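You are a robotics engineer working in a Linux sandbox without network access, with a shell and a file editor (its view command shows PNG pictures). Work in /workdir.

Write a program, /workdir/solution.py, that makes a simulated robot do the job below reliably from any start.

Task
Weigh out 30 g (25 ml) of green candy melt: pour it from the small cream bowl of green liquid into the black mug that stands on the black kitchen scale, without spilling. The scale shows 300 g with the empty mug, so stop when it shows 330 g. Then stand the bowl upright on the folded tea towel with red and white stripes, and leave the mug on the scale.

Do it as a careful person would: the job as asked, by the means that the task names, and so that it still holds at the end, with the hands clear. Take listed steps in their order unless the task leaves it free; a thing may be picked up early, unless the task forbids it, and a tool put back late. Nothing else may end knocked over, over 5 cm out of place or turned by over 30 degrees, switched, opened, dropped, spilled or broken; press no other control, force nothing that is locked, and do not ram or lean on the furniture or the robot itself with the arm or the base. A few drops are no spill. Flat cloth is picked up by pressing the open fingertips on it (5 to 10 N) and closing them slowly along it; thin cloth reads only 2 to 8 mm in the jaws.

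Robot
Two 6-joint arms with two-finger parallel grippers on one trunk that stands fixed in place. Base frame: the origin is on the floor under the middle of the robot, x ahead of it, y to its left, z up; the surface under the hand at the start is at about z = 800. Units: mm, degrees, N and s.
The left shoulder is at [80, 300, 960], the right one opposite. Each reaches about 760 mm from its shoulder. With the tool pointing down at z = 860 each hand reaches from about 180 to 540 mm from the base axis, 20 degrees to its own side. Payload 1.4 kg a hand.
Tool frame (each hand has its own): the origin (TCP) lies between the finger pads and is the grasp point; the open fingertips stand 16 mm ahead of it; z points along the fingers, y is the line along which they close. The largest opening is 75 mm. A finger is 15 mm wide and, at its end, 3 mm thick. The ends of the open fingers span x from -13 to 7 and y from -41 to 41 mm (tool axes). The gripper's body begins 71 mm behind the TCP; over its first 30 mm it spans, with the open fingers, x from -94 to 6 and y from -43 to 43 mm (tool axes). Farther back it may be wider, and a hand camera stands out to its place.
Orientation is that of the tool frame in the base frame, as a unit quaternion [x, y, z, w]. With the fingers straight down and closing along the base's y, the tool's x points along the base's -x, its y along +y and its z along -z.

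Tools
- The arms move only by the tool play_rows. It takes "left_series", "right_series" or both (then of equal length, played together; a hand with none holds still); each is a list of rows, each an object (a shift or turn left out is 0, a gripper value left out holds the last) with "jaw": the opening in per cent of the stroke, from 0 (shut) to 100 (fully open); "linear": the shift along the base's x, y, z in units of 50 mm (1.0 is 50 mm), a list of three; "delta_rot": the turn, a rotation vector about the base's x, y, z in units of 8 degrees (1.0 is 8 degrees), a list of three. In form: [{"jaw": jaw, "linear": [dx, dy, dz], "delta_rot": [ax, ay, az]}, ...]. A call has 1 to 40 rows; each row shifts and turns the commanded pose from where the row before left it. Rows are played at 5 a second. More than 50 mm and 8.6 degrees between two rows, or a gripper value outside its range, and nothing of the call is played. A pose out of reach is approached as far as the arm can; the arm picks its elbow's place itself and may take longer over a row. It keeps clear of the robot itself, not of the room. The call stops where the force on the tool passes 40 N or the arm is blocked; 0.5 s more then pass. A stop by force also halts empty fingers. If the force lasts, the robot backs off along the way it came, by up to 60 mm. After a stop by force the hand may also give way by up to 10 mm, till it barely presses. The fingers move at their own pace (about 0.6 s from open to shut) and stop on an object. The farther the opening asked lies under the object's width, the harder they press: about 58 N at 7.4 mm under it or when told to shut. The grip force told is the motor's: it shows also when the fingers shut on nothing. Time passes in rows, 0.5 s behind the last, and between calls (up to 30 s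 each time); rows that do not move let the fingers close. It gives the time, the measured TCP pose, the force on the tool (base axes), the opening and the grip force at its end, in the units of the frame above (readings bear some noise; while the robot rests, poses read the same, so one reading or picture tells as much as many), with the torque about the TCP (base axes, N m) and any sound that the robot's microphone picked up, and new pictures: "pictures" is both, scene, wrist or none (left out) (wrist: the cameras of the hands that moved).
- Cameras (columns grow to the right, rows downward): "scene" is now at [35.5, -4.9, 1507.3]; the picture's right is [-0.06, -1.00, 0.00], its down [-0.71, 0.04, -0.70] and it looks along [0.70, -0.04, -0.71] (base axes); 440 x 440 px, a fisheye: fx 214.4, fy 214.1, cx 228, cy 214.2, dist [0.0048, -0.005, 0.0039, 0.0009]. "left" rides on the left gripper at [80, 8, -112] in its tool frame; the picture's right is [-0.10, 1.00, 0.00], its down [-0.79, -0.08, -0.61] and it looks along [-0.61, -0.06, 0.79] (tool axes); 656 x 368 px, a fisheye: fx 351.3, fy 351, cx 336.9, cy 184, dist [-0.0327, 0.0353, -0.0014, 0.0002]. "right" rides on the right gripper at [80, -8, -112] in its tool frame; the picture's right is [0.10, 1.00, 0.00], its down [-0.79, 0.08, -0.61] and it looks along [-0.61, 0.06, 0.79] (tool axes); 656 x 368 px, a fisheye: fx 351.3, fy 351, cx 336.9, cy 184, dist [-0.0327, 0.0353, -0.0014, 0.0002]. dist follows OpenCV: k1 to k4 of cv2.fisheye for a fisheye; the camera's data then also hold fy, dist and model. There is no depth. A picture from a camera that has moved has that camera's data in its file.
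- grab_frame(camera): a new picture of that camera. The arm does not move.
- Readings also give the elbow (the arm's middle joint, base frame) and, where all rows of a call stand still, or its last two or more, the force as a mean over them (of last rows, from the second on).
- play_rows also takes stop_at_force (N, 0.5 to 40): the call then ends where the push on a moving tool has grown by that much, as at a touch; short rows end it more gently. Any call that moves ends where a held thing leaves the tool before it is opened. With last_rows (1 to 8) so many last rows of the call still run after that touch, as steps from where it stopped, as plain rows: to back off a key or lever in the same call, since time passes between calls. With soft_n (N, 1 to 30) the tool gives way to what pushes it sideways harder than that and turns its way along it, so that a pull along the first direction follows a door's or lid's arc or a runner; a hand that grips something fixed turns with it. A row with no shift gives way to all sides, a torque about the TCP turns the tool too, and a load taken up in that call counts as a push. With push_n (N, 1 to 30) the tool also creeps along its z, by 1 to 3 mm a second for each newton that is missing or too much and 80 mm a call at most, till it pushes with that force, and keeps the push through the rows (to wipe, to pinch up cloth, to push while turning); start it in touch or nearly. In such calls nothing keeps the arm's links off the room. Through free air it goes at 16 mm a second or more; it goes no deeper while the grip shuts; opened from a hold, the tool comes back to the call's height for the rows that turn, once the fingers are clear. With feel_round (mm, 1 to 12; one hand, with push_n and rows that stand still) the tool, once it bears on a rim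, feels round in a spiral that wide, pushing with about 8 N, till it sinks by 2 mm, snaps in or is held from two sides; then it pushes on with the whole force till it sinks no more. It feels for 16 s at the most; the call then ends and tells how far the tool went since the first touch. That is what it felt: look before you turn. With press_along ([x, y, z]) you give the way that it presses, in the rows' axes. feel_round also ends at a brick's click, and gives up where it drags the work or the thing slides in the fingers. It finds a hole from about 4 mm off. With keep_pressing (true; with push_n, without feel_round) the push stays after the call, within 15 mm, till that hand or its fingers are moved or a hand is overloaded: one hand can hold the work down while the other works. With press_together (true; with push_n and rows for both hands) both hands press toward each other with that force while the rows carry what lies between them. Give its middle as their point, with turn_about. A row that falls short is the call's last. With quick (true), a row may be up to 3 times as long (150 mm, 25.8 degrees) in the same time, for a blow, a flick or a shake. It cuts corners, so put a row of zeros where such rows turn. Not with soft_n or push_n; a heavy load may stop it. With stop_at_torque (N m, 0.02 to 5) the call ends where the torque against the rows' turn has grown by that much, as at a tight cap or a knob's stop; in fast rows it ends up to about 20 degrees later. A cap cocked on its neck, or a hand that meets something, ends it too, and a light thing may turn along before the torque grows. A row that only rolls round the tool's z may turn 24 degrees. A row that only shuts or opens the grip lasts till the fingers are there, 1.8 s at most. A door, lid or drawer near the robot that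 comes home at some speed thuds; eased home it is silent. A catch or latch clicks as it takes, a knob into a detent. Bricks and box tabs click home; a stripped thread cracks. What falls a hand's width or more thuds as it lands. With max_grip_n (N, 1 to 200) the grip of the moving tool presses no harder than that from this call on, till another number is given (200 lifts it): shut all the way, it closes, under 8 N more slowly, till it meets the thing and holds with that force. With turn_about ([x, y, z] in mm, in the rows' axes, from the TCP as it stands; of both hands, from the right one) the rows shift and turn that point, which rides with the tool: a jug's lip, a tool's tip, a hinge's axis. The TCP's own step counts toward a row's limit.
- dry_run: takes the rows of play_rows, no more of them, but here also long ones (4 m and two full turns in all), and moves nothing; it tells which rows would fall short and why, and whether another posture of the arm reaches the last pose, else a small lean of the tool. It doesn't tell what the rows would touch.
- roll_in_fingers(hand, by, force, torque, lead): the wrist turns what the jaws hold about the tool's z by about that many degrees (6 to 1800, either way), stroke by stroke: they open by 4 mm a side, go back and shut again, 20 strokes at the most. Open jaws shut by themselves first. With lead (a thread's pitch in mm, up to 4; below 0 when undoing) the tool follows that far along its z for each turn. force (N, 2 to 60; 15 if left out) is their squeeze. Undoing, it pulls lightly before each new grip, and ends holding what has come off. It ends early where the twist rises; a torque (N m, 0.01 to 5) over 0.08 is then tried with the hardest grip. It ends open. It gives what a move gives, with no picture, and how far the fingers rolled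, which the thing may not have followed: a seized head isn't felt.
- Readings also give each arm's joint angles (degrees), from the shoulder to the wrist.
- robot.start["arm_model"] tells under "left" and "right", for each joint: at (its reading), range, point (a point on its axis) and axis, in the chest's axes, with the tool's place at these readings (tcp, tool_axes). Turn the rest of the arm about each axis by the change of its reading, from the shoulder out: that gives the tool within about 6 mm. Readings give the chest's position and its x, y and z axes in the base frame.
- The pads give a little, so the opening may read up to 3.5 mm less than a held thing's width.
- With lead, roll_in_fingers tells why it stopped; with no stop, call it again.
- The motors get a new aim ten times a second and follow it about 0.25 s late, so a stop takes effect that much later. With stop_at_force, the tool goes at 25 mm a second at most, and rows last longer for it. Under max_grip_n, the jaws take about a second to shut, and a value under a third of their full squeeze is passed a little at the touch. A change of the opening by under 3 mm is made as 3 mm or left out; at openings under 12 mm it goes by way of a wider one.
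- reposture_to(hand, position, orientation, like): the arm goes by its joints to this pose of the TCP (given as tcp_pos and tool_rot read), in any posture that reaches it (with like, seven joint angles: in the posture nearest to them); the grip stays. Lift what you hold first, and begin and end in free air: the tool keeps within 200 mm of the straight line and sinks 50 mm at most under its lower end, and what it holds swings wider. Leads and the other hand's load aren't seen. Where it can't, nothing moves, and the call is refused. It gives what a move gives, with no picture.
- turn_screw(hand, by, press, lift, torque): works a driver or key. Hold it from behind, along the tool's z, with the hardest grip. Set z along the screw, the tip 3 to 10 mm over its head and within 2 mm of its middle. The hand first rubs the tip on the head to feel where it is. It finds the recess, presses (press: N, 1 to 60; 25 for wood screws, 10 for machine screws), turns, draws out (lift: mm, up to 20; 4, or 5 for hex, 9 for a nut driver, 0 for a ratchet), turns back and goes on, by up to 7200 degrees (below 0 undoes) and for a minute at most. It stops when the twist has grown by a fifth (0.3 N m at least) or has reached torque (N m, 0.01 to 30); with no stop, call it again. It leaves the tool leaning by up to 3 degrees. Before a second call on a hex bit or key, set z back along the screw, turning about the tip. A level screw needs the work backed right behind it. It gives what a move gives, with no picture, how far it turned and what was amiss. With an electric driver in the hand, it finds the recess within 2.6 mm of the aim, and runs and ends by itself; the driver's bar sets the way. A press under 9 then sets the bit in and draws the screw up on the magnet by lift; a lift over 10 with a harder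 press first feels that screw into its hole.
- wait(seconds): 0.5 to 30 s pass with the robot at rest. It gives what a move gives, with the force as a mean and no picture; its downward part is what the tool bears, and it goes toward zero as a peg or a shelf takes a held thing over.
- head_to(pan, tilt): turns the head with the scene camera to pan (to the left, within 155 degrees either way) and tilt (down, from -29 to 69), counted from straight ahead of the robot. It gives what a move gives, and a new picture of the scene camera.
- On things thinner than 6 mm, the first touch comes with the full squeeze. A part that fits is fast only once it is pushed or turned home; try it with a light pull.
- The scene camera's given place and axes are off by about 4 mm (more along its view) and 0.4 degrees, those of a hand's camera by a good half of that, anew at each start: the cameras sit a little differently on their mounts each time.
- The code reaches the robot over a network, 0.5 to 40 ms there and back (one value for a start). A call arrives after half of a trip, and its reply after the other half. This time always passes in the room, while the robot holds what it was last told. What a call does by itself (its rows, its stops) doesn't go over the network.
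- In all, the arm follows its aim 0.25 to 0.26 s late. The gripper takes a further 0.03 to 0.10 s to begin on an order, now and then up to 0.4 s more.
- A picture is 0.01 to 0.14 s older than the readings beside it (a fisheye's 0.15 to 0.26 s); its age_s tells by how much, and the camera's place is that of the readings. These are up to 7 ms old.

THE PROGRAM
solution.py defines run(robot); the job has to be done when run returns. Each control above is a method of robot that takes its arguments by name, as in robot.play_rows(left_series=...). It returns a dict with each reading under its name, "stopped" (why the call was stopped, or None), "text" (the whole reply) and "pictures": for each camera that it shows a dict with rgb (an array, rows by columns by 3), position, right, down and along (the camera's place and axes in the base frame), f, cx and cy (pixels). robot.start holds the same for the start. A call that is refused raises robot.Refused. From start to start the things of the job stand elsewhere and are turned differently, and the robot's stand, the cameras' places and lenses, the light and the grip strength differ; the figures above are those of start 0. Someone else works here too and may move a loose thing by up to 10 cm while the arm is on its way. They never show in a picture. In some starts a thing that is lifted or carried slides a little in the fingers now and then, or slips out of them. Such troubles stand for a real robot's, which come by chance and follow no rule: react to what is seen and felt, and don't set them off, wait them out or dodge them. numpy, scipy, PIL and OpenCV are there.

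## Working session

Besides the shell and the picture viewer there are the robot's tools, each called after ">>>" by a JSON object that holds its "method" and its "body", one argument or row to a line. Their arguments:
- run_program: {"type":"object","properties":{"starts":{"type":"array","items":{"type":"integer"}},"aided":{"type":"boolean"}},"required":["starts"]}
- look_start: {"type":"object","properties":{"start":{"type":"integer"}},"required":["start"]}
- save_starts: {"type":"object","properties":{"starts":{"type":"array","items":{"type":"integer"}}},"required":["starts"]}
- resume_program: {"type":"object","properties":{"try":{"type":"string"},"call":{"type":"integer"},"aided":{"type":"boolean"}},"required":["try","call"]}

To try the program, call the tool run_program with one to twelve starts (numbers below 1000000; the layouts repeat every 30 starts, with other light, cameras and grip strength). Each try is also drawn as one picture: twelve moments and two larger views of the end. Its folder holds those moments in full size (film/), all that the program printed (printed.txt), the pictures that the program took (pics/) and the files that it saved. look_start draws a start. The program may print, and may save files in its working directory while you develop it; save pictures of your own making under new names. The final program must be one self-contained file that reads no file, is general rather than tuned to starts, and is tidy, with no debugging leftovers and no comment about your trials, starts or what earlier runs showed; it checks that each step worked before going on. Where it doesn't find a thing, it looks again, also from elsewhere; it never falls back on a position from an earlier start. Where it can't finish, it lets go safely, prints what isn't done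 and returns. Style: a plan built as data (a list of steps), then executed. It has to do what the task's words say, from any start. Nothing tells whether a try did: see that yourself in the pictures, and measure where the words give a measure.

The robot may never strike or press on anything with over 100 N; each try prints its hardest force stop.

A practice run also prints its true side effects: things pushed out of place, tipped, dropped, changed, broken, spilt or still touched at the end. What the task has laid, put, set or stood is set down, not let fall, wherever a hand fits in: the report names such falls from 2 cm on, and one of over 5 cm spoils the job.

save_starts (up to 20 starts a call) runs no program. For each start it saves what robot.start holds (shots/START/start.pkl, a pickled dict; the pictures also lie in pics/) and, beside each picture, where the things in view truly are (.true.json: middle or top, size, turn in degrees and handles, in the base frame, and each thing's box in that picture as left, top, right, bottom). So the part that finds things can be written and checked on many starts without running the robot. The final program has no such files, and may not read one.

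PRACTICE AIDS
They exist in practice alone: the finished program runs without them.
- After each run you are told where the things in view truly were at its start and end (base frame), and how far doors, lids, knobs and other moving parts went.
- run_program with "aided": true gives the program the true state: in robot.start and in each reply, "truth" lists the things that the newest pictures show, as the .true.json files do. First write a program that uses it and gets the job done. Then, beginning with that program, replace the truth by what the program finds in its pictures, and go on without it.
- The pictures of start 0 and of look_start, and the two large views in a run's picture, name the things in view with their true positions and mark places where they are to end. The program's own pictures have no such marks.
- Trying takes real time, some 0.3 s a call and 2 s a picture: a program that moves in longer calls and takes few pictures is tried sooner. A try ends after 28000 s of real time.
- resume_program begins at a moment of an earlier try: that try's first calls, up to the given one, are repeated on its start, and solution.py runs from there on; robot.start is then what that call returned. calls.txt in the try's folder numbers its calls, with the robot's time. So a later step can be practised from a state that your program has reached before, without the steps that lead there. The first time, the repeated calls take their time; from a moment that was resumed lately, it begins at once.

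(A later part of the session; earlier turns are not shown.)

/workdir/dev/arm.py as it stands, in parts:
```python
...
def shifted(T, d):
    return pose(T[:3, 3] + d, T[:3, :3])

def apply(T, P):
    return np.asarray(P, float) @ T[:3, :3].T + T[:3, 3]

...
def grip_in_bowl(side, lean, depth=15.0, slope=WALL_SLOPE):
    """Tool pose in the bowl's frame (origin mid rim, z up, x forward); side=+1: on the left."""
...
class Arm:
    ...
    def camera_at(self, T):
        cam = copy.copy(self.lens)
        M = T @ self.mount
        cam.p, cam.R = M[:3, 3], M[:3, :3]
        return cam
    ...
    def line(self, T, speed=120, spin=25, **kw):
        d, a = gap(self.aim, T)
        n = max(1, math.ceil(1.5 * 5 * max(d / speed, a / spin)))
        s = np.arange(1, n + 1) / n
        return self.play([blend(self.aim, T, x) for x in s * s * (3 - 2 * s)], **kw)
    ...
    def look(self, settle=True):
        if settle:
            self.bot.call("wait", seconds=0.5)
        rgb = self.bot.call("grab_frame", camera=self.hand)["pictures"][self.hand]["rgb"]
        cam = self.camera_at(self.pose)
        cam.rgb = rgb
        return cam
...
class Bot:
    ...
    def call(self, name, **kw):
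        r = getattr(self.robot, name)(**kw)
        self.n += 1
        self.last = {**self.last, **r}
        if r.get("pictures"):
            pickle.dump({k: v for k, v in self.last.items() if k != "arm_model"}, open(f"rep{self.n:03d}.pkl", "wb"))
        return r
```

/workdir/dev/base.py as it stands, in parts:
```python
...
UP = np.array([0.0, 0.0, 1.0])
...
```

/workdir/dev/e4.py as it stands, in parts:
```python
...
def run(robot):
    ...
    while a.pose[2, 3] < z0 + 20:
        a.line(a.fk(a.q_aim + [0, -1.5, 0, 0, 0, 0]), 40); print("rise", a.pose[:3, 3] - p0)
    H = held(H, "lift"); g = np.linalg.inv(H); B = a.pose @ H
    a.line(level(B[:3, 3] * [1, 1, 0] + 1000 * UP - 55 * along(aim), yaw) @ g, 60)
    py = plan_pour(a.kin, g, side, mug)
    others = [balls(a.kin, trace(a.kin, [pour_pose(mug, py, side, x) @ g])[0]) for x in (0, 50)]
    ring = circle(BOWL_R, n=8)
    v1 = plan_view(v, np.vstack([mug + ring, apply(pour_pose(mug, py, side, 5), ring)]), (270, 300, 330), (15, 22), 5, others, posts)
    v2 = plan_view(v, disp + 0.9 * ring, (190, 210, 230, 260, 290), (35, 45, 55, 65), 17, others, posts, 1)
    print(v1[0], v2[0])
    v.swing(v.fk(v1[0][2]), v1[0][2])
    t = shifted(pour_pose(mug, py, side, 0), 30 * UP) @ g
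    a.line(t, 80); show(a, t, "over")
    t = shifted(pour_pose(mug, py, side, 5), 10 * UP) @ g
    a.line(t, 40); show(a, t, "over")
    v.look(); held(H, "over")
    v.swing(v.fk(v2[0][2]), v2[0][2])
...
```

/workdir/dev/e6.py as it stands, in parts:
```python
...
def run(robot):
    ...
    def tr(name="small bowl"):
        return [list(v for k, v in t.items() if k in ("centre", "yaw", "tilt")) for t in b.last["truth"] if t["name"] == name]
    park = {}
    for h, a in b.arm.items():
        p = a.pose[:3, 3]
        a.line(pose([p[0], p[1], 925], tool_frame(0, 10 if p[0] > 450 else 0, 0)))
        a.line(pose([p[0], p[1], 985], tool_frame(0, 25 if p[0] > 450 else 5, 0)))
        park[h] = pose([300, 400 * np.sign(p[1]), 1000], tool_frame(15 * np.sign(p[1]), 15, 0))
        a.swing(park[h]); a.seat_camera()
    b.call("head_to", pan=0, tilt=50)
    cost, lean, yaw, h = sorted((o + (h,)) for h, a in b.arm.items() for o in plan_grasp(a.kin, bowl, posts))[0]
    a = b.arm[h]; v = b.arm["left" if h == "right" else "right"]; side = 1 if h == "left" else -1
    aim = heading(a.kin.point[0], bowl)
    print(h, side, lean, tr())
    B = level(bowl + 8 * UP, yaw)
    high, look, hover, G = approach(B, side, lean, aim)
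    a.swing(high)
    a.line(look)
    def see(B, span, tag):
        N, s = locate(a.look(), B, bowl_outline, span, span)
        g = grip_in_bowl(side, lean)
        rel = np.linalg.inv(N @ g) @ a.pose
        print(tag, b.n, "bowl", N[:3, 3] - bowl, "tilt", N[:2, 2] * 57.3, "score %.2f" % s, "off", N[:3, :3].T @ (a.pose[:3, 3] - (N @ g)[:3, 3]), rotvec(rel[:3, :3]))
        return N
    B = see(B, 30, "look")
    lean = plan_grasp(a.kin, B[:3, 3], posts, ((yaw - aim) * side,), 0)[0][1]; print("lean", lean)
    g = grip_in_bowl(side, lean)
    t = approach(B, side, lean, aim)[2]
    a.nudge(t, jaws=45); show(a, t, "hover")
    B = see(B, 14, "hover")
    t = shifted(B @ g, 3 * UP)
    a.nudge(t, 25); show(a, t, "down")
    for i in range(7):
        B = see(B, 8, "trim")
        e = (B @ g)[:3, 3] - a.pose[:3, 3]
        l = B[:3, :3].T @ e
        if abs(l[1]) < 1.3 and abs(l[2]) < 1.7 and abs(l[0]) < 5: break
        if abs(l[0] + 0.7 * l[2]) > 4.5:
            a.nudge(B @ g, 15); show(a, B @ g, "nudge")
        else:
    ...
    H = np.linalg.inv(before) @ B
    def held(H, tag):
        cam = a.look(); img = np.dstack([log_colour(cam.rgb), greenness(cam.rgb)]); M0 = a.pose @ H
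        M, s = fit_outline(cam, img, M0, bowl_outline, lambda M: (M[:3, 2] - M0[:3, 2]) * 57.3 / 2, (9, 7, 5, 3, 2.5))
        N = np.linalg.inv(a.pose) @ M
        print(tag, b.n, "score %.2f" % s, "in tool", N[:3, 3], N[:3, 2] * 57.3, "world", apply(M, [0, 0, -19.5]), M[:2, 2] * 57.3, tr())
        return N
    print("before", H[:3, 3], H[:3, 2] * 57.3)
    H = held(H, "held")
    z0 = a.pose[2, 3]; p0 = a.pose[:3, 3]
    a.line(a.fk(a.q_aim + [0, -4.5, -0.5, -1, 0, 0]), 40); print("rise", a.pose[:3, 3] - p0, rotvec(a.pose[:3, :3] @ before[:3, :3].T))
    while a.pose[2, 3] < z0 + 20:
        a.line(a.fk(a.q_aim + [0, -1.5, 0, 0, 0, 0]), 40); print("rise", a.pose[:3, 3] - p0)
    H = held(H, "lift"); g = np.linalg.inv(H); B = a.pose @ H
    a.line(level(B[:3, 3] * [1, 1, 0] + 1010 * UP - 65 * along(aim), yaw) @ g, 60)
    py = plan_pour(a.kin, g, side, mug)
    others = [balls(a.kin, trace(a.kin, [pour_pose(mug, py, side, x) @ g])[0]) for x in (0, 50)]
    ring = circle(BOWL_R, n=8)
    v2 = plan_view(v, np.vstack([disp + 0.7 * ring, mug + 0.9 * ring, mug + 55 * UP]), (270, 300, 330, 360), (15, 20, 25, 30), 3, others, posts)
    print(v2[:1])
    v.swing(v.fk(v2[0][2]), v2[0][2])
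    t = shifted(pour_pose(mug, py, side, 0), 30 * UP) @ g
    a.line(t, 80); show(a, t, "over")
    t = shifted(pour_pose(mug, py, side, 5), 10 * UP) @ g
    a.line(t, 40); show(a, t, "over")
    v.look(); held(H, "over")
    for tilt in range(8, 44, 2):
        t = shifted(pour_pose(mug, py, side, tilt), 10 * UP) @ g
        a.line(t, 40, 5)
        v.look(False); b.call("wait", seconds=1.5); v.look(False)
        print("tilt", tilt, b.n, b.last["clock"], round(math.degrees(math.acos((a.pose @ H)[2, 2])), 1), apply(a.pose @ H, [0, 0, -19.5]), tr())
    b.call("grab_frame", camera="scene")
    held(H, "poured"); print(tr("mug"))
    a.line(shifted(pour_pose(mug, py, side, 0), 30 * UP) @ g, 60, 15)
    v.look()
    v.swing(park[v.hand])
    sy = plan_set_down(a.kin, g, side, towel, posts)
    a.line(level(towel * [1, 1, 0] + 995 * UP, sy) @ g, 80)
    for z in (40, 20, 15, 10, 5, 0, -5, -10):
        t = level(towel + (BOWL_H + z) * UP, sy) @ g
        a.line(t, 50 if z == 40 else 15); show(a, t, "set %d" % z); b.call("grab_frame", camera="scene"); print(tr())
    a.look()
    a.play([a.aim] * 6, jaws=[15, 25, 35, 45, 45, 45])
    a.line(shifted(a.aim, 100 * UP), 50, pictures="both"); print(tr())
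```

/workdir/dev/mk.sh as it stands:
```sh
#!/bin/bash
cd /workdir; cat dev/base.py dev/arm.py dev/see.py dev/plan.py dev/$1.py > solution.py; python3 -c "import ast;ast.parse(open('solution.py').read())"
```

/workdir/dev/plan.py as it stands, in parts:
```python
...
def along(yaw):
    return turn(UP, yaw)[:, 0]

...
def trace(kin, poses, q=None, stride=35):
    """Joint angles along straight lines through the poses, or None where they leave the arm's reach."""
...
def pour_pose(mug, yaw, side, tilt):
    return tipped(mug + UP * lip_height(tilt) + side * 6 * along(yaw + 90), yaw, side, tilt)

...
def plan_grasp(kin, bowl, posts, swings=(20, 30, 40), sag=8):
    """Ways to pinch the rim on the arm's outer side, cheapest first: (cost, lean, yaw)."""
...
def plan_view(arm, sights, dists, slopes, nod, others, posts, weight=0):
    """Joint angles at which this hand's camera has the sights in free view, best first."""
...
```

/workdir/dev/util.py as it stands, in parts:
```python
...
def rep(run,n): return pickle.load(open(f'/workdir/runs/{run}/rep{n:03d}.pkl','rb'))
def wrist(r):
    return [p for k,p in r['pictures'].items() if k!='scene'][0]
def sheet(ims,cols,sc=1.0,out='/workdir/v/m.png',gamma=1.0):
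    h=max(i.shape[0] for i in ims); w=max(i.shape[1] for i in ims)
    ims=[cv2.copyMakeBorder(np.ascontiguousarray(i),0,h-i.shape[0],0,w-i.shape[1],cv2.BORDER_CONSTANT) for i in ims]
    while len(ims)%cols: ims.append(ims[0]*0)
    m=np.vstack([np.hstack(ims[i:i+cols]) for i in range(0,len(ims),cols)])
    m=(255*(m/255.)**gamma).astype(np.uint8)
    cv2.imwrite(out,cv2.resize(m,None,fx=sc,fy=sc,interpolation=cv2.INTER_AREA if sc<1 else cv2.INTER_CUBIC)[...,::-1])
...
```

```bash
cd /workdir; head -26 runs/011_start1/printed.txt; python3 -c "
exec(open('dev/util.py').read())
fs=sorted(glob.glob('runs/011_start1/rep*.pkl'))
ns=[int(f[-7:-4]) for f in fs]; print(ns)
ims=[wrist(rep('011_start1',n))['rgb'] for n in (ns[4],ns[5],ns[6],ns[8],75,103)]
sheet(ims,2,1,gamma=.7)
"
```

```text
left 1 48 [[[710.0, 47.0, 820.0], 106.0, 0]]
look 11 bowl [-3.9 -0.3 -5.2] tilt [ 2.2 -0.9] score 0.73 off [-65.6  41.4  70.3] [-0.4  0.8  0.4]
lean 46
hover 12 err [-2.  -1.3 -2.2] lag [ 0.2  0.8 -0.5  0.1 -0.1  0.2] q4 37 F [-8.0, 3.9, -0.9] 33.6 
hover 14 bowl [-1. -1. -3.] tilt [ 2.  -0.8] score 0.71 off [-16.8   7.1  21.9] [-0.1  0.8 -0. ]
down 15 err [0.7 1.3 5.5] lag [ 0.1  2.3 -2.4  1.3  0.3 -0.3] q4 18 F [3.2, -0.4, 1.2] 33.6 
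trim 17 bowl [ 2.2  0.3 -2.5] tilt [ 1.6 -0.8] score 0.66 off [-4.8  1.2 -0.4] [-0.5  0.6 -0. ]
shut 18 err [-6.7  0.5 -6.2] lag [ 0.   0.1 -0.2 -0.5  0.5 -0.3] q4 15 F [-5.1, 1.9, 0.0] 5.4 
before [  2.6 -38.5  12.4] [-39.1 -16.  -38.7]
held 20 score 0.48 in tool [  2.3 -35.7   4.8] [-39.5 -18.5 -37.2] world [703.3  51.7 815.6] [ 4.3 -3.4] [[[701.0, 51.0, 821.0], 97.0, 3]]
rise [ 4.7  0.1 33. ] [-0.  -2.1 -0.2]
lift 23 score 0.58 in tool [  0.4 -36.3  16.9] [-44.2 -23.1 -28.3] world [715.3  52.3 842.3] [11.9 -6.9] [[[708.0, 50.0, 843.0], 101.0, 3]]
[(np.float64(37.93997989332632), 0, array([-35.1, -15.5, 131.8,  68.1,  49.9, -91.1]), 157.67265948589437, 120, 360, 15)]
over 26 err [ -2.8   7.5 -12.2] lag [ 0.2 -0.  -0.9 -1.7 -0.8  0.2] q4 89 F [-4.9, 4.2, -2.5] 3.8 
over 27 err [-3.6  5.  -7.6] lag [ 0.   0.  -0.4 -1.6 -0.4  0. ] q4 91 F [2.5, -1.3, 1.7] 3.8 
over 31 score 0.69 in tool [  5.4 -36.3  20.3] [-47.6 -20.8 -24.1] world [ 428.9 -128.5  942.7] [ 3.5 -7.5] [[[426.0, -130.0, 946.0], 53.0, 11]]
tilt 8 35 59.5 8.5 [ 432.6 -125.1  943. ] [[[427.0, -128.0, 941.0], 52.0, 11]]
tilt 10 39 62.8 10.4 [ 432.3 -125.1  941.7] [[[427.0, -127.0, 939.0], 52.0, 11]]
tilt 12 43 66.0 12.5 [ 432.8 -124.5  940.9] [[[427.0, -127.0, 938.0], 52.0, 12]]
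tilt 14 47 69.4 14.4 [ 433.  -124.4  939.2] [[[427.0, -127.0, 936.0], 52.0, 13]]
tilt 16 51 72.8 16.2 [ 432.5 -124.2  939.2] [[[427.0, -126.0, 936.0], 52.0, 15]]
tilt 18 55 76.1 18.4 [ 432.9 -123.4  938.8] [[[427.0, -126.0, 936.0], 52.0, 16]]
tilt 20 59 79.3 20.2 [ 432.6 -124.1  938.9] [[[427.0, -126.0, 936.0], 52.0, 18]]
tilt 22 63 82.5 22.0 [ 433.  -123.8  939. ] [[[427.0, -126.0, 936.0], 52.0, 19]]
tilt 24 67 86.0 24.2 [ 432.9 -123.6  940.2] [[[427.0, -126.0, 937.0], 52.0, 21]]
tilt 26 71 89.2 26.5 [ 433.  -122.8  939.8] [[[427.0, -125.0, 937.0], 52.0, 23]]
[7, 11, 14, 17, 20, 23, 29, 31, 33, 35, 37, 39, 41, 43, 45, 47, 49, 51, 53, 55, 57, 59, 61, 63, 65, 67, 69, 71, 73, 75, 77, 79, 81, 83, 85, 87, 89, 91, 93, 95, 97, 99, 101, 103, 104, 106, 109, 113, 115, 117, 119, 121, 123, 125, 127, 129, 131]
```

View /workdir/v/m.png

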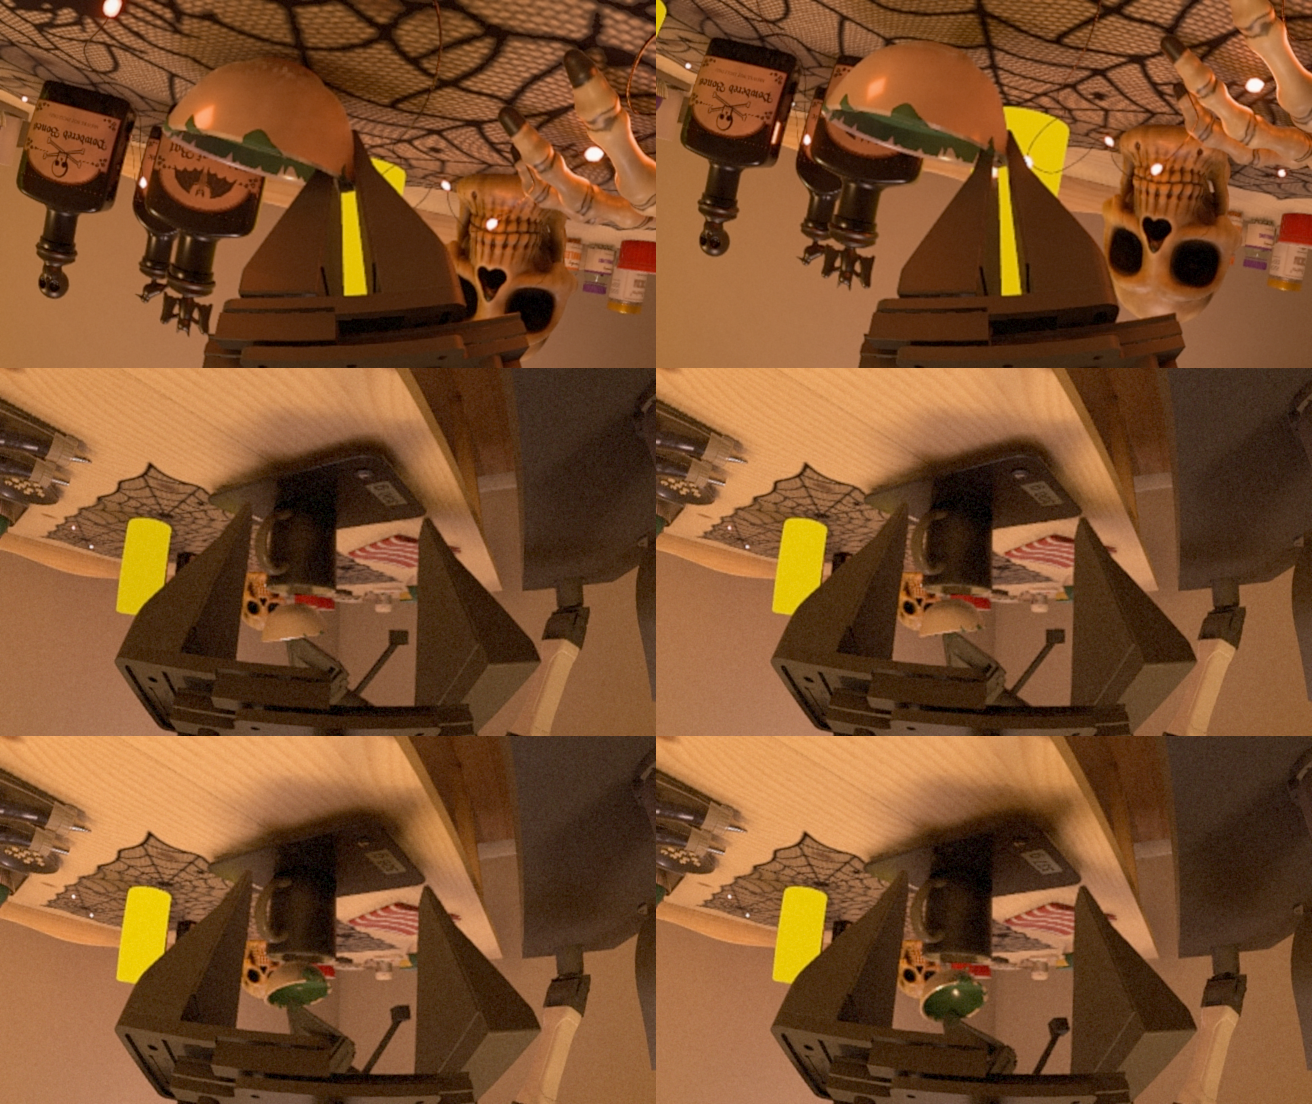

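```bash
cd /workdir; python3 -c "
exec(open('dev/util.py').read())
ims=[]
for n in list(range(33,104,2))+[109]:
    im=wrist(rep('011_start1',n))['rgb']
    M=cv2.getAffineTransform(np.float32([[406,133],[384,143],[386,106]]),np.float32([[5,5],[5,45],[115,5]]))
    c=cv2.warpAffine(im,M,(150,60),flags=cv2.INTER_CUBIC)
    c=np.clip((c.astype(float)-np.percentile(c,5))*255/(np.percentile(c,99)-np.percentile(c,5)),0,255).astype(np.uint8)
    cv2.putText(c,str(8+(n-33)//4*2),(120,55),0,.4,(0,255,255),1); ims.append(c)
sheet(ims,8,1)
"
```

```text
(no output)
```

View /workdir/v/m.png

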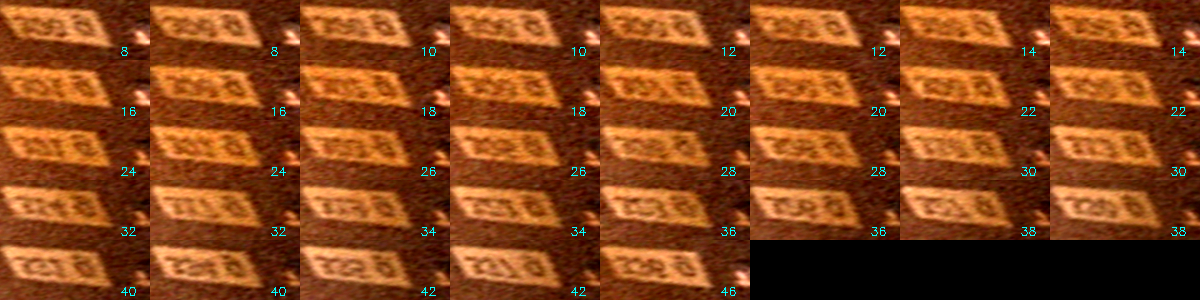

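```bash
cd /workdir; python3 - <<'EOF'
s=open('dev/e6.py').read()
s=s.replace("plan_grasp(a.kin, bowl, posts))[0]","plan_grasp(a.kin, bowl, posts))[0]")
s=s.replace("""    lean = plan_grasp(a.kin, B[:3, 3], posts, ((yaw - aim) * side,), 0)[0][1]; print("lean", lean)
""","""    def relean(B, margin):
        for l in range(lean, 63):
            p = trace(a.kin, [shifted(B @ grip_in_bowl(side, l), margin * along(aim))], a.q)
            if p and p[0][2] > 34: break
        print("lean", l); return l
    lean = relean(B, 6)
""")
s=s.replace("""    t = shifted(B @ g, 3 * UP)
""","""    lean = relean(B, 3); g = grip_in_bowl(side, lean)
    t = shifted(B @ g, 3 * UP)
""")
s=s.replace("""    H = held(H, "held")""","""    held(H, "held")""").replace("""    H = held(H, "lift");""","""    held(H, "lift");""")
s=s.replace("""v2 = plan_view(v, np.vstack([disp + 0.7 * ring, mug + 0.9 * ring, mug + 55 * UP]), (270, 300, 330, 360), (15, 20, 25, 30), 3, others, posts)""",
"""v2 = plan_view(v, disp + 0.9 * ring, (190, 210, 230, 260, 290), (35, 45, 55, 65), 17, others, posts, 1)""")
i=s.index("    for tilt in range(8, 44, 2)"); j=s.index('    b.call("grab_frame", camera="scene")\n    held')
s=s[:i]+'''    film = []
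    def shoot(tag):
        t0 = time.time(); r = robot.grab_frame(camera=v.hand)
        film.append((tag, b.last["clock"], r.get("taken"), r["pictures"][v.hand]["rgb"]))
    for tilt in (10, 14, 18, 22, 26, 30, 34, 38):
        t = shifted(pour_pose(mug, py, side, tilt), 10 * UP) @ g
        a.line(t, 40, 8)
        for k in range(1 if tilt < 18 else 5):
            shoot(tilt); time.sleep(0.7)
        v.look(False)
        print("tilt", tilt, b.n, b.last["clock"], round(math.degrees(math.acos((a.pose @ H)[2, 2])), 1), apply(a.pose @ H, [0, 0, -19.5]), tr())
    a.line(shifted(pour_pose(mug, py, side, 22), 10 * UP) @ g, 60, 25)
    for k in range(5):
        shoot(22); time.sleep(0.7)
    pickle.dump((film, v.camera_at(v.pose).p, v.camera_at(v.pose).R), open("film.pkl", "wb"))
'''+s[j:]
s=s.replace("(40, 20, 15, 10, 5, 0, -5, -10)","(40, 15, 8, 1, -6, -13)")
open('dev/e7.py','w').write(s)
EOF
dev/mk.sh e7
```

```text
(no output)
```

>>> {"method": "run_program", "body": {
  "starts": [1,2,12,20],
  "aided": true
}}

```text
start 1: the program ran to its end; ended at 134 s after 118 calls; force stops 0; side effects: none; picture: runs/012_start1/film.png
truly, at the start (base frame, mm): small bowl middle [710.0, 47.0, 820.0], turned 106.0 degrees; mug middle [403.0, -168.0, 865.0], turned -90.0 degrees; folded tea towel middle [381.0, 138.0, 808.0], turned -150.0 degrees; right eye of the bomb middle [424.0, 393.0, 866.0], turned -136.0 degrees; left eye of the bomb middle [422.0, 411.0, 866.0], turned -99.0 degrees; chocolate bomb with eyes middle [426.0, 403.0, 833.0], turned -110.0 degrees; paper case of the bomb with eyes middle [425.0, 400.0, 814.0], turned -90.0 degrees; food brush middle [315.0, 400.0, 803.0], turned -90.0 degrees; kitchen scale tare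 button middle [299.0, -205.0, 819.0], slid to -0.0 (shut 0.0, open 2.0); kitchen scale middle [385.0, -150.0, 809.0], turned -90.0 degrees; round-tip piping bag middle [519.0, -488.0, 820.0]; grass piping nozzle middle [601.0, -394.0, 814.0], turned -177.0 degrees; skeleton hand ornament middle [648.0, 218.0, 821.0], turned -90.0 degrees; grass-tip piping bag middle [602.0, -488.0, 821.0]; short flameless candle middle [698.0, -188.0, 875.0], turned -50.0 degrees; remote off button middle [566.0, 570.0, 815.0], slid to -0.0 (shut 0.0, open 2.0)
truly, at the end (base frame, mm): small bowl middle [400.0, 130.0, 836.0], turned 92.0 degrees; mug middle [403.0, -168.0, 865.0], turned -90.0 degrees; folded tea towel middle [381.0, 138.0, 808.0], turned -150.0 degrees; food brush middle [315.0, 400.0, 803.0], turned -90.0 degrees; kitchen scale tare button middle [299.0, -205.0, 819.0], slid to -0.0 (shut 0.0, open 2.0); round piping nozzle middle [522.0, -394.0, 814.0], turned -4.0 degrees; skeleton hand ornament middle [648.0, 218.0, 821.0], turned -90.0 degrees; round-tip piping bag middle [519.0, -488.0, 820.0]; kitchen scale middle [385.0, -150.0, 809.0], turned -90.0 degrees; grass piping nozzle middle [601.0, -394.0, 814.0], turned -177.0 degrees; grass-tip piping bag middle [602.0, -488.0, 821.0]; string lights middle [761.0, 78.0, 810.0]; lace cloth middle [786.0, 80.0, 800.0], its own corners [[488.0, 480.0, 800.0], [488.0, -320.0, 800.0], [1085.0, -320.0, 800.0], [1085.0, 480.0, 800.0]], 100% lying open
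truly, parts that move: kitchen scale tare button slides from 0 (shut) to 2 (open) mm: -0 at the start, -0 to -0 on the way, -0 at the end; remote off button slides from 0 (shut) to 2 (open) mm: -0 at the start, -0 to -0 on the way, -0 at the end; remote on button slides from 0 (shut) to 2 (open) mm: -0 at the start, -0 to -0 on the way, -0 at the end; right table drawer slides from 0 (shut) to 360 (open) mm: 0 at the start, 0 to 0 on the way, 0 at the end; left table drawer slides from 0 (shut) to 360 (open) mm: 0 at the start, 0 to 0 on the way, 0 at the end
8 
before [  4.9 -38.1   7.9] [-42.9 -16.1 -34.4]
held 29 score 0.64 in tool [  7.  -36.2   3.9] [-42.8 -15.8 -34.7] world [707.2  49.7 815.9] [ 2.5 -0.8] [[[710.0, 50.0, 820.0], 107.0, 0]]
rise [ 1.5  0.9 23. ] [ 0.1 -1.1 -0.1]
lift 32 score 0.80 in tool [  8.2 -36.3  17.8] [-47.4 -22.3 -23.2] world [714.9  51.3 830.4] [13.9 -6. ] [[[714.0, 50.0, 835.0], 111.0, 4]]
[(np.float64(48.99584397806008), 12, array([ 31.7, -25.8, 149. ,  22.6,  90.9,   7.1]), 36.898074718540016, 150, 210, 35)]
over 35 err [ -3.9   8.3 -11.9] lag [ 0.2  0.  -1.1 -1.6 -0.6  0.1] q4 77 F [-5.2, 4.8, -3.8] 3.5 
over 36 err [-3.8  6.  -6.5] lag [ 0.1  0.2 -0.5 -1.6 -0.4 -0. ] q4 79 F [-4.2, 4.4, -1.4] 3.5 
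over 40 score 0.71 in tool [  8.7 -36.   16.2] [-45.6 -22.5 -26.4] world [ 434.7 -125.7  942.3] [ -1.2 -15.4] [[[434.0, -131.0, 945.0], 59.0, 8]]
tilt 10 42 62.3 10.2 [ 431.8 -124.7  944.5] [[[434.0, -129.0, 939.0], 59.0, 13]]
tilt 14 44 64.4 14.3 [ 432.2 -124.2  944.9] [[[435.0, -129.0, 941.0], 59.0, 17]]
tilt 18 46 66.5 18.0 [ 432.4 -124.4  946.9] [[[435.0, -129.0, 942.0], 59.0, 21]]
tilt 22 48 71.5 21.9 [ 432.7 -123.3  946.9] [[[435.0, -128.0, 942.0], 59.0, 24]]
tilt 26 50 76.5 26.0 [ 432.7 -123.4  947.8] [[[435.0, -128.0, 943.0], 59.0, 28]]
tilt 30 52 81.5 29.6 [ 432.5 -124.2  949.4] [[[435.0, -129.0, 945.0], 60.0, 32]]
tilt 34 54 86.6 33.7 [ 431.4 -124.2  951.5] [[[434.0, -129.0, 947.0], 60.0, 36]]
tilt 38 56 91.6 37.4 [ 432.5 -126.1  953.1] [[[435.0, -131.0, 949.0], 61.0, 40]]
poured 60 score 0.67 in tool [  8.2 -35.3  10.6] [-48.1 -14.8 -27.5] world [ 433.6 -123.2  938. ] [ -6.6 -22.5] [[[434.0, -133.0, 936.0], 58.0, 25]]
[[[403.0, -168.0, 865.0], -90.0, 0]]
set 40 66 err [-3.7  2.3 -3.6] lag [-0.   0.1 -0.  -1.5 -0.6  0.2] q4 143 F [-0.7, -0.6, 1.7] 2.9 
[[[382.0, 136.0, 871.0], 77.0, 7]]
set 15 68 err [-3.7  2.2 -3.4] lag [-0.1  0.1  0.  -1.5 -0.7  0.2] q4 146 F [0.2, 0.1, 1.7] 2.9 
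[[[382.0, 136.0, 846.0], 77.0, 7]]
set 8 70 err [-4.   1.9 -3.2] lag [-0.1  0.3 -0.2 -1.3 -0.7  0.1] q4 147 F [-0.1, -0.6, 1.3] 2.9 
[[[382.0, 136.0, 839.0], 77.0, 7]]
set 1 72 err [0.2 0.5 1.8] lag [ 0.   0.4  0.1 -0.5 -0.2  0.1] q4 147 F [-0.9, -1.0, 4.3] 2.9 
[[[386.0, 134.0, 838.0], 77.0, 8]]
set -6 74 err [ 3.2 -1.5  7.7] lag [ 0.   1.   0.5 -0.4  0.3 -0.3] q4 147 F [-1.1, -0.7, 4.4] 2.9 
[[[390.0, 132.0, 838.0], 77.0, 9]]
set -13 76 err [ 6.6 -3.6 13.7] lag [ 0.1  1.5  0.6  0.3  1.1 -0.4] q4 148 F [-1.6, 0.6, 6.3] 2.9 
[[[393.0, 129.0, 839.0], 76.0, 10]]
[[[400.0, 130.0, 836.0], 92.0, 0]]

start 2: the program ran to its end; ended at 147 s after 121 calls; force stops 0; side effects: none; picture: runs/012_start2/film.png
truly, at the start (base frame, mm): small bowl middle [650.0, -77.0, 820.0], turned 27.0 degrees; mug middle [353.0, -268.0, 865.0], turned -90.0 degrees; folded tea towel middle [300.0, 51.0, 808.0], turned 122.0 degrees; right eye of the bomb middle [374.0, 293.0, 866.0], turned -136.0 degrees; left eye of the bomb middle [372.0, 311.0, 866.0], turned -99.0 degrees; chocolate bomb with eyes middle [376.0, 303.0, 833.0], turned -110.0 degrees; paper case of the bomb with eyes middle [375.0, 300.0, 814.0], turned -90.0 degrees; short flameless candle middle [648.0, -288.0, 875.0], turned -50.0 degrees; food brush middle [265.0, 300.0, 803.0], turned -90.0 degrees; kitchen scale middle [335.0, -250.0, 809.0], turned -90.0 degrees; round piping nozzle middle [472.0, -494.0, 814.0], turned -4.0 degrees; remote off button middle [516.0, 470.0, 815.0], slid to -0.0 (shut 0.0, open 2.0); grass piping nozzle middle [551.0, -494.0, 814.0], turned -177.0 degrees; candle remote middle [530.0, 470.0, 807.0], turned -90.0 degrees; remote on button middle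 [551.0, 470.0, 815.0], slid to -0.0 (shut 0.0, open 2.0); candy eye middle [631.0, -498.0, 806.0], turned 40.0 degrees
truly, at the end (base frame, mm): small bowl middle [309.0, 60.0, 836.0], turned 69.0 degrees; mug middle [353.0, -268.0, 865.0], turned -90.0 degrees; folded tea towel middle [300.0, 51.0, 808.0], turned 122.0 degrees; chocolate bomb with eyes middle [376.0, 303.0, 833.0], turned -110.0 degrees; paper case of the bomb with eyes middle [375.0, 300.0, 814.0], turned -90.0 degrees; food brush middle [265.0, 300.0, 803.0], turned -90.0 degrees; kitchen scale middle [335.0, -250.0, 809.0], turned -90.0 degrees; candle remote middle [530.0, 470.0, 807.0], turned -90.0 degrees; skeleton hand ornament middle [598.0, 118.0, 821.0], turned -90.0 degrees; sponge middle [495.0, 620.0, 816.0]; kitchen scale tare button middle [249.0, -305.0, 819.0], slid to -0.0 (shut 0.0, open 2.0); soiled paper case middle [610.0, 525.0, 814.0], turned -50.0 degrees; dial middle [610.0, 630.0, 848.0], turned to 0.0 degrees (shut 0.0, open 355.0); string lights middle [711.0, -22.0, 810.0]; kitchen timer middle [610.0, 630.0, 817.0], turned -80.0 degrees; battery box middle [680.0, 450.0, 809.0], turned -90.0 degrees
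truly, parts that move: remote off button slides from 0 (shut) to 2 (open) mm: -0 at the start, -0 to -0 on the way, -0 at the end; remote on button slides from 0 (shut) to 2 (open) mm: -0 at the start, -0 to -0 on the way, -0 at the end; kitchen scale tare button slides from 0 (shut) to 2 (open) mm: -0 at the start, -0 to -0 on the way, -0 at the end; dial turns from 0 (shut) to 355 (open) degrees: 0 at the start, 0 to 0 on the way, 0 at the end; string lights switch slides from -12 (shut) to 0 (open) mm: -0 at the start, -0 to -0 on the way, -0 at the end
.   0.3  0.   0. ] q4 62 F [-1.8, -0.7, 0.7] 4.0 
before [ 4.4 37.7 11.4] [-33.5  15.  -44. ]
held 32 score 0.58 in tool [ 5.  35.6 10. ] [-31.6  16.1 -45. ] world [642.6 -76.6 821.9] [-1.3  1.6] [[[648.0, -77.0, 820.0], 32.0, 2]]
rise [ 0.8 -1.6 20.3] [ 0.6 -0.9  0.1]
lift 35 score 0.52 in tool [ 5.6 35.8 11. ] [-31.3  17.2 -44.8] world [643.9 -77.8 841.2] [-2.5  2.7] [[[648.0, -78.0, 838.0], 32.0, 3]]
[(50.85465801962134, 4, array([71.1, 29.6, 85. , 31.2, 90.6,  6.5]), 42.18739666631804, 110, 260, 35)]
over 38 err [-1.6 -1.2 -5. ] lag [-0.2 -0.4 -0.3 -0.1 -1.   0. ] q4 121 F [2.9, -0.8, -0.1] 3.4 
over 39 err [-5.3  0.3 -5.4] lag [ 0.2 -0.3 -0.4 -1.  -0.2  0.1] q4 126 F [3.8, -2.8, 1.2] 3.4 
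over 43 score 0.52 in tool [ 6.5 35.7 13. ] [-29.8  16.5 -46.1] world [ 344.3 -317.4  948.4] [-2.1  6.5] [[[348.0, -317.0, 947.0], 32.0, 7]]
tilt 10 45 69.1 10.1 [ 343.4 -317.   949.3] [[[348.0, -319.0, 945.0], 32.0, 12]]
tilt 14 47 71.2 14.2 [ 342.4 -317.6  947.9] [[[347.0, -320.0, 944.0], 32.0, 16]]
tilt 18 49 73.4 18.2 [ 341.7 -317.6  947.9] [[[346.0, -320.0, 944.0], 32.0, 20]]
tilt 22 51 78.5 22.2 [ 341.2 -317.3  949.5] [[[346.0, -319.0, 946.0], 32.0, 24]]
tilt 26 53 83.6 26.2 [ 341.5 -317.7  949.6] [[[346.0, -320.0, 946.0], 31.0, 28]]
tilt 30 55 88.7 29.9 [ 341.8 -317.6  950.6] [[[346.0, -320.0, 947.0], 30.0, 31]]
tilt 34 57 93.8 33.7 [ 341.3 -316.7  952.9] [[[346.0, -319.0, 950.0], 30.0, 35]]
tilt 38 59 99.0 37.7 [ 342.1 -315.9  955.7] [[[347.0, -319.0, 952.0], 28.0, 39]]
poured 63 score 0.43 in tool [ 7.5 34.3  9.3] [-32.9  13.2 -45. ] world [ 339.2 -319.8  953.2] [ 2.  19.8] [[[347.0, -319.0, 949.0], 31.0, 24]]
[[[353.0, -268.0, 865.0], -90.0, 0]]
set 40 69 err [-3.6 -3.2  0.2] lag [-0.3  0.5  0.1 -1.6 -0.7 -0. ] q4 121 F [0.1, -0.9, 0.9] 3.4 
[[[301.0, 49.0, 870.0], 72.0, 5]]
set 15 71 err [-3.8 -2.8  0.6] lag [-0.4  0.5  0.1 -1.7 -0.7 -0.1] q4 124 F [1.2, -0.4, 0.7] 3.4 
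[[[301.0, 49.0, 845.0], 72.0, 5]]
set 8 73 err [-3.5 -2.8 -0.3] lag [-0.4  0.3  0.2 -1.8 -0.8 -0.2] q4 124 F [0.3, -0.2, 1.0] 3.4 
[[[301.0, 49.0, 837.0], 72.0, 5]]
set 1 75 err [-1.9 -0.1  6.1] lag [-0.4  1.1  0.4 -1.5 -0.6 -0.2] q4 125 F [0.6, -0.3, 2.9] 3.4 
[[[303.0, 52.0, 837.0], 72.0, 5]]
set -6 77 err [-0.3  2.9 12.1] lag [-0.4  1.7  0.6 -1.3 -0.3 -0.1] q4 125 F [-0.5, -1.6, 5.7] 3.4 
[[[305.0, 56.0, 838.0], 72.0, 5]]
set -13 79 err [ 3.4  7.7 17.8] lag [-0.2  1.9  0.9 -0.4  0.3 -0.1] q4 126 F [-2.7, -3.3, 5.7] 3.4 
[[[308.0, 62.0, 838.0], 72.0, 7]]
[[[309.0, 60.0, 836.0], 69.0, 0]]

start 12: the program ran to its end; ended at 131 s after 115 calls; force stops 0; side effects: none; picture: runs/012_start12/film.png
truly, at the start (base frame, mm): small bowl middle [755.0, 48.0, 820.0], turned 176.0 degrees; mug middle [453.0, -118.0, 865.0], turned -90.0 degrees; folded tea towel middle [393.0, 124.0, 808.0], turned 14.0 degrees; right eye of the bomb middle [474.0, 443.0, 866.0], turned -136.0 degrees; food brush middle [365.0, 450.0, 803.0], turned -90.0 degrees; kitchen scale tare button middle [349.0, -155.0, 819.0], slid to -0.0 (shut 0.0, open 2.0); left eye of the bomb middle [472.0, 461.0, 866.0], turned -99.0 degrees; chocolate bomb with eyes middle [476.0, 453.0, 833.0], turned -110.0 degrees; paper case of the bomb with eyes middle [475.0, 450.0, 814.0], turned -90.0 degrees; round piping nozzle middle [572.0, -344.0, 814.0], turned -4.0 degrees; kitchen scale middle [435.0, -100.0, 809.0], turned -90.0 degrees; round-tip piping bag middle [569.0, -438.0, 820.0]; grass piping nozzle middle [651.0, -344.0, 814.0], turned -177.0 degrees; grass-tip piping bag middle [652.0, -438.0, 821.0]; skeleton hand ornament middle [698.0, 268.0, 821.0], turned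 -90.0 degrees; eye dish middle [755.0, -360.0, 807.0], turned -90.0 degrees
truly, at the end (base frame, mm): small bowl middle [408.0, 115.0, 836.0], turned 150.0 degrees; mug middle [453.0, -118.0, 865.0], turned -90.0 degrees; folded tea towel middle [393.0, 124.0, 808.0], turned 14.0 degrees; kitchen scale middle [435.0, -100.0, 809.0], turned -90.0 degrees; kitchen scale tare button middle [349.0, -155.0, 819.0], slid to -0.0 (shut 0.0, open 2.0); round-tip piping bag middle [569.0, -438.0, 820.0]; round piping nozzle middle [572.0, -344.0, 814.0], turned -4.0 degrees; skeleton hand ornament middle [698.0, 268.0, 821.0], turned -90.0 degrees; grass-tip piping bag middle [652.0, -438.0, 821.0]; grass piping nozzle middle [651.0, -344.0, 814.0], turned -177.0 degrees; string lights middle [811.0, 128.0, 810.0]; lace cloth middle [836.0, 130.0, 800.0], its own corners [[538.0, 530.0, 800.0], [538.0, -270.0, 800.0], [1135.0, -270.0, 800.0], [1135.0, 530.0, 800.0]], 100% lying open; short flameless candle middle [748.0, -138.0, 875.0], turned -50.0 degrees
truly, parts that move: kitchen scale tare button slides from 0 (shut) to 2 (open) mm: -0 at the start, -0 to -0 on the way, -0 at the end; remote off button slides from 0 (shut) to 2 (open) mm: -0 at the start, -0 to -0 on the way, -0 at the end; right table drawer slides from 0 (shut) to 360 (open) mm: 0 at the start, 0 to 0 on the way, 0 at the end; left table drawer slides from 0 (shut) to 360 (open) mm: 0 at the start, 0 to 0 on the way, 0 at the end
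1.6, -0.6, -0.6] 4.2 
before [  8.7 -36.6   3.1] [-48.6 -16.8 -25.2]
held 26 score 0.61 in tool [ 11.4 -36.2  12.4] [-53.9 -14.3 -13.1] world [757.3  49.6 821.2] [14.9  4.1] [[[760.0, 49.0, 821.0], -173.0, 3]]
rise [ 6.2 -2.  51.5] [-0.9 -3.7 -0.4]
lift 29 score 0.45 in tool [ 13.8 -35.9   5.4] [-49.4 -21.6 -19.5] world [759.9  50.1 873.7] [ 4.8 -3.4] [[[767.0, 47.0, 872.0], -173.0, 1]]
[(np.float64(49.097550941596374), 7, array([ 30.7, -12.9, 137.6,  21.3,  84.8,  -2. ]), 35.16611661411349, 140, 230, 35)]
over 32 err [ -1.8   5.9 -23.7] lag [ 0.1 -1.6 -0.1 -2.2 -0.9  0.3] q4 94 F [-2.3, 1.5, -3.3] 4.2 
over 33 err [ -2.6   5.7 -14.8] lag [ 0.2 -0.8  0.  -2.2 -0.2  0.1] q4 96 F [1.0, -0.2, -1.0] 4.2 
over 37 score 0.63 in tool [ 10.5 -36.1  11.2] [-52.  -23.1  -6.9] world [479.5 -71.9 938.1] [  9.1 -22.2] [[[483.0, -76.0, 934.0], 142.0, 7]]
tilt 10 39 61.3 10.0 [479.1 -75.5 942.2] [[[484.0, -78.0, 935.0], 141.0, 11]]
tilt 14 41 63.4 13.4 [479.2 -76.5 942.8] [[[484.0, -79.0, 935.0], 141.0, 14]]
tilt 18 43 65.4 17.4 [479.1 -76.3 943.3] [[[483.0, -79.0, 936.0], 141.0, 18]]
tilt 22 45 70.4 21.3 [479.2 -76.1 943.8] [[[484.0, -78.0, 937.0], 141.0, 22]]
tilt 26 47 75.3 25.6 [478.9 -74.8 944.7] [[[483.0, -77.0, 938.0], 141.0, 26]]
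tilt 30 49 80.2 30.0 [478.5 -72.7 945.4] [[[484.0, -74.0, 938.0], 142.0, 31]]
tilt 34 51 85.1 34.0 [477.6 -71.8 945.9] [[[483.0, -73.0, 939.0], 142.0, 35]]
tilt 38 53 90.1 38.0 [477.9 -71.7 950.1] [[[483.0, -72.0, 944.0], 142.0, 39]]
poured 57 score 0.60 in tool [ 10.4 -36.1  11.8] [-50.9 -22.1 -14.4] world [483.3 -73.8 939.8] [ -6.1 -29.6] [[[482.0, -78.0, 937.0], 141.0, 24]]
[[[453.0, -118.0, 865.0], -90.0, 0]]
set 40 63 err [-0.9  1.2 -3.5] lag [-0.1 -0.2  0.5 -1.6 -0.6  0.2] q4 144 F [0.2, -0.3, 1.7] 4.0 
[[[396.0, 120.0, 868.0], 141.0, 2]]
set 15 65 err [-1.6  1.5 -3.4] lag [-0.1  0.   0.4 -1.9 -0.7  0.2] q4 146 F [0.0, 0.2, -0.1] 4.0 
[[[396.0, 120.0, 843.0], 141.0, 2]]
set 8 67 err [-0.6  1.4 -2.8] lag [ 0.  -0.1  0.4 -1.4 -0.4  0.3] q4 147 F [-0.9, -1.4, 2.3] 4.0 
[[[397.0, 120.0, 837.0], 141.0, 2]]
set 1 69 err [ 2.1 -0.3  3.2] lag [ 0.1  0.3  0.6 -0.7  0.2  0.1] q4 147 F [-0.8, 1.0, 3.7] 4.0 
[[[400.0, 118.0, 836.0], 140.0, 1]]
set -6 71 err [ 4.4 -2.3  9.4] lag [ 0.1  0.9  0.8 -0.2  0.9 -0.1] q4 147 F [-1.4, 1.3, 5.6] 4.0 
[[[402.0, 116.0, 836.0], 140.0, 1]]
set -13 73 err [ 7.3 -3.7 15.6] lag [ 0.3  1.1  0.8  1.1  1.7 -0.6] q4 147 F [-5.6, 0.8, 8.5] 4.0 
[[[405.0, 113.0, 837.0], 139.0, 3]]
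[[[408.0, 115.0, 836.0], 150.0, 0]]

start 20: the program ran to its end; ended at 138 s after 118 calls; force stops 0; side effects: none; picture: runs/012_start20/film.png
truly, at the start (base frame, mm): small bowl middle [741.0, -69.0, 820.0], turned -89.0 degrees; mug middle [503.0, -168.0, 865.0], turned -90.0 degrees; folded tea towel middle [466.0, 80.0, 808.0], turned -45.0 degrees; kitchen scale tare button middle [399.0, -205.0, 819.0], slid to -0.0 (shut 0.0, open 2.0); food brush middle [415.0, 400.0, 803.0], turned -90.0 degrees; paper case of the bomb with eyes middle [525.0, 400.0, 814.0], turned -90.0 degrees; kitchen scale middle [485.0, -150.0, 809.0], turned -90.0 degrees; round-tip piping bag middle [619.0, -488.0, 820.0]; grass piping nozzle middle [701.0, -394.0, 814.0], turned -177.0 degrees; grass-tip piping bag middle [702.0, -488.0, 821.0]; skeleton hand ornament middle [748.0, 218.0, 821.0], turned -90.0 degrees; remote off button middle [666.0, 570.0, 815.0], slid to -0.0 (shut 0.0, open 2.0); candle remote middle [680.0, 570.0, 807.0], turned -90.0 degrees; remote on button middle [701.0, 570.0, 815.0], slid to -0.0 (shut 0.0, open 2.0); short flameless candle middle [798.0, -188.0, 875.0], turned -50.0 degrees; eye dish middle [805.0, -410.0, 807.0], turned -90.0 degrees
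truly, at the end (base frame, mm): small bowl middle [478.0, 82.0, 836.0], turned -52.0 degrees; mug middle [503.0, -168.0, 865.0], turned -90.0 degrees; folded tea towel middle [466.0, 80.0, 808.0], turned -45.0 degrees; kitchen scale middle [485.0, -150.0, 809.0], turned -90.0 degrees; food brush middle [415.0, 400.0, 803.0], turned -90.0 degrees; right eye of the bomb middle [524.0, 393.0, 866.0], turned -136.0 degrees; chocolate bomb with eyes middle [526.0, 403.0, 833.0], turned -110.0 degrees; kitchen scale tare button middle [399.0, -205.0, 819.0], slid to -0.0 (shut 0.0, open 2.0); paper case of the bomb with eyes middle [525.0, 400.0, 814.0], turned -90.0 degrees; skeleton hand ornament middle [748.0, 218.0, 821.0], turned -90.0 degrees; short flameless candle middle [798.0, -188.0, 875.0], turned -50.0 degrees; string lights middle [861.0, 78.0, 810.0]; lace cloth middle [886.0, 80.0, 800.0], its own corners [[588.0, 480.0, 800.0], [588.0, -320.0, 800.0], [1185.0, -320.0, 800.0], [1185.0, 480.0, 800.0]], 100% lying open; bat stopper middle [909.0, 3.0, 934.0], turned -95.0 degrees; potion bottle middle [909.0, 3.0, 858.0], turned -95.0 degrees
truly, parts that move: kitchen scale tare button slides from 0 (shut) to 2 (open) mm: -0 at the start, -0 to -0 on the way, -0 at the end; remote off button slides from 0 (shut) to 2 (open) mm: -0 at the start, -0 to -0 on the way, -0 at the end; remote on button slides from 0 (shut) to 2 (open) mm: -0 at the start, -0 to -0 on the way, -0 at the end
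.3] q4 40 F [6.8, 2.7, -0.4] 5.0 
before [ 7.9 37.7  4.2] [-48.4  15.7 -26.2]
held 29 score 0.71 in tool [ 6.7 35.6  7.9] [-48.7  16.3 -25.4] world [744.7 -69.7 821.6] [2.3 0.2] [[[744.0, -71.0, 820.0], -95.0, 0]]
rise [ 1.6  0.4 32.9] [ 0.9 -2.1  0.2]
lift 32 score 0.71 in tool [ 6.7 35.7  7.2] [-47.9  16.8 -26.6] world [746.6 -69.1 856.1] [-0.6  0.3] [[[746.0, -69.0, 853.0], -95.0, 1]]
[(55.01246077052196, 2, array([ 44.2,  31. ,  81.6,  38.5,  70.7, -25.2]), 32.29288978906649, 100, 260, 35)]
over 35 err [ -4.2  -0.4 -15.8] lag [-0.3 -1.2 -0.1 -1.8 -1.  -0.1] q4 121 F [3.8, 1.1, -1.4] 5.0 
over 36 err [-5.2 -0.5 -9.5] lag [-0.  -0.4 -0.1 -1.9 -0.3 -0.2] q4 123 F [0.2, -1.0, 0.5] 5.0 
over 40 score 0.76 in tool [ 7.2 35.3  9.5] [-47.9  18.8 -25.3] world [ 507.5 -218.5  944.9] [2.  8.2] [[[506.0, -219.0, 947.0], -68.0, 5]]
tilt 10 42 64.0 10.4 [ 500.9 -218.2  940.5] [[[504.0, -221.0, 940.0], -67.0, 11]]
tilt 14 44 66.0 14.4 [ 499.9 -219.1  937.2] [[[503.0, -221.0, 936.0], -66.0, 15]]
tilt 18 46 68.1 18.4 [ 501.  -219.9  937.7] [[[504.0, -222.0, 937.0], -66.0, 19]]
tilt 22 48 73.0 22.4 [ 500.4 -220.6  937.5] [[[504.0, -223.0, 937.0], -65.0, 23]]
tilt 26 50 77.9 26.3 [ 500.7 -219.4  938.9] [[[504.0, -221.0, 939.0], -64.0, 27]]
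tilt 30 52 82.8 30.2 [ 500.2 -220.7  940. ] [[[503.0, -223.0, 940.0], -63.0, 31]]
tilt 34 54 87.8 34.3 [ 499.4 -220.   942. ] [[[502.0, -222.0, 942.0], -62.0, 35]]
tilt 38 56 92.7 38.2 [ 499.8 -219.6  946.1] [[[503.0, -222.0, 946.0], -61.0, 39]]
poured 60 score 0.74 in tool [ 7.7 34.9  8. ] [-48.   17.9 -25.7] world [ 508.1 -222.5  944.3] [-0.3 24.7] [[[507.0, -220.0, 945.0], -65.0, 24]]
[[[503.0, -168.0, 865.0], -90.0, 0]]
set 40 66 err [-1.6 -3.9 -4. ] lag [ 0.2  0.1  0.4 -2.2  0.1  0.7] q4 111 F [0.8, 0.5, 1.5] 5.0 
[[[469.0, 74.0, 868.0], -51.0, 3]]
set 15 68 err [-1.8 -3.1 -5. ] lag [ 0.1 -0.1  0.5 -2.3 -0.   0.6] q4 113 F [-1.1, -1.4, 1.6] 5.0 
[[[469.0, 74.0, 843.0], -51.0, 3]]
set 8 70 err [-1.7 -3.7 -3.7] lag [ 0.2  0.2  0.3 -2.1  0.1  0.7] q4 113 F [-0.8, -0.8, 1.5] 5.0 
[[[469.0, 74.0, 837.0], -51.0, 3]]
set 1 72 err [ 0.9 -1.3  2.5] lag [ 0.1  0.4  0.6 -1.6  0.   0.5] q4 113 F [-1.4, -0.3, 2.3] 5.0 
[[[471.0, 76.0, 837.0], -51.0, 2]]
set -6 74 err [3.7 0.6 8.9] lag [ 0.2  0.8  0.6 -0.7 -0.   0.4] q4 113 F [-2.7, -1.3, 4.1] 5.0 
[[[474.0, 79.0, 837.0], -51.0, 3]]
set -13 76 err [ 5.7  3.2 15.6] lag [0.1 1.2 0.8 0.  0.1 0.4] q4 113 F [-2.0, -1.3, 5.0] 5.0 
[[[477.0, 82.0, 837.0], -51.0, 3]]
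[[[478.0, 82.0, 836.0], -52.0, 0]]
```

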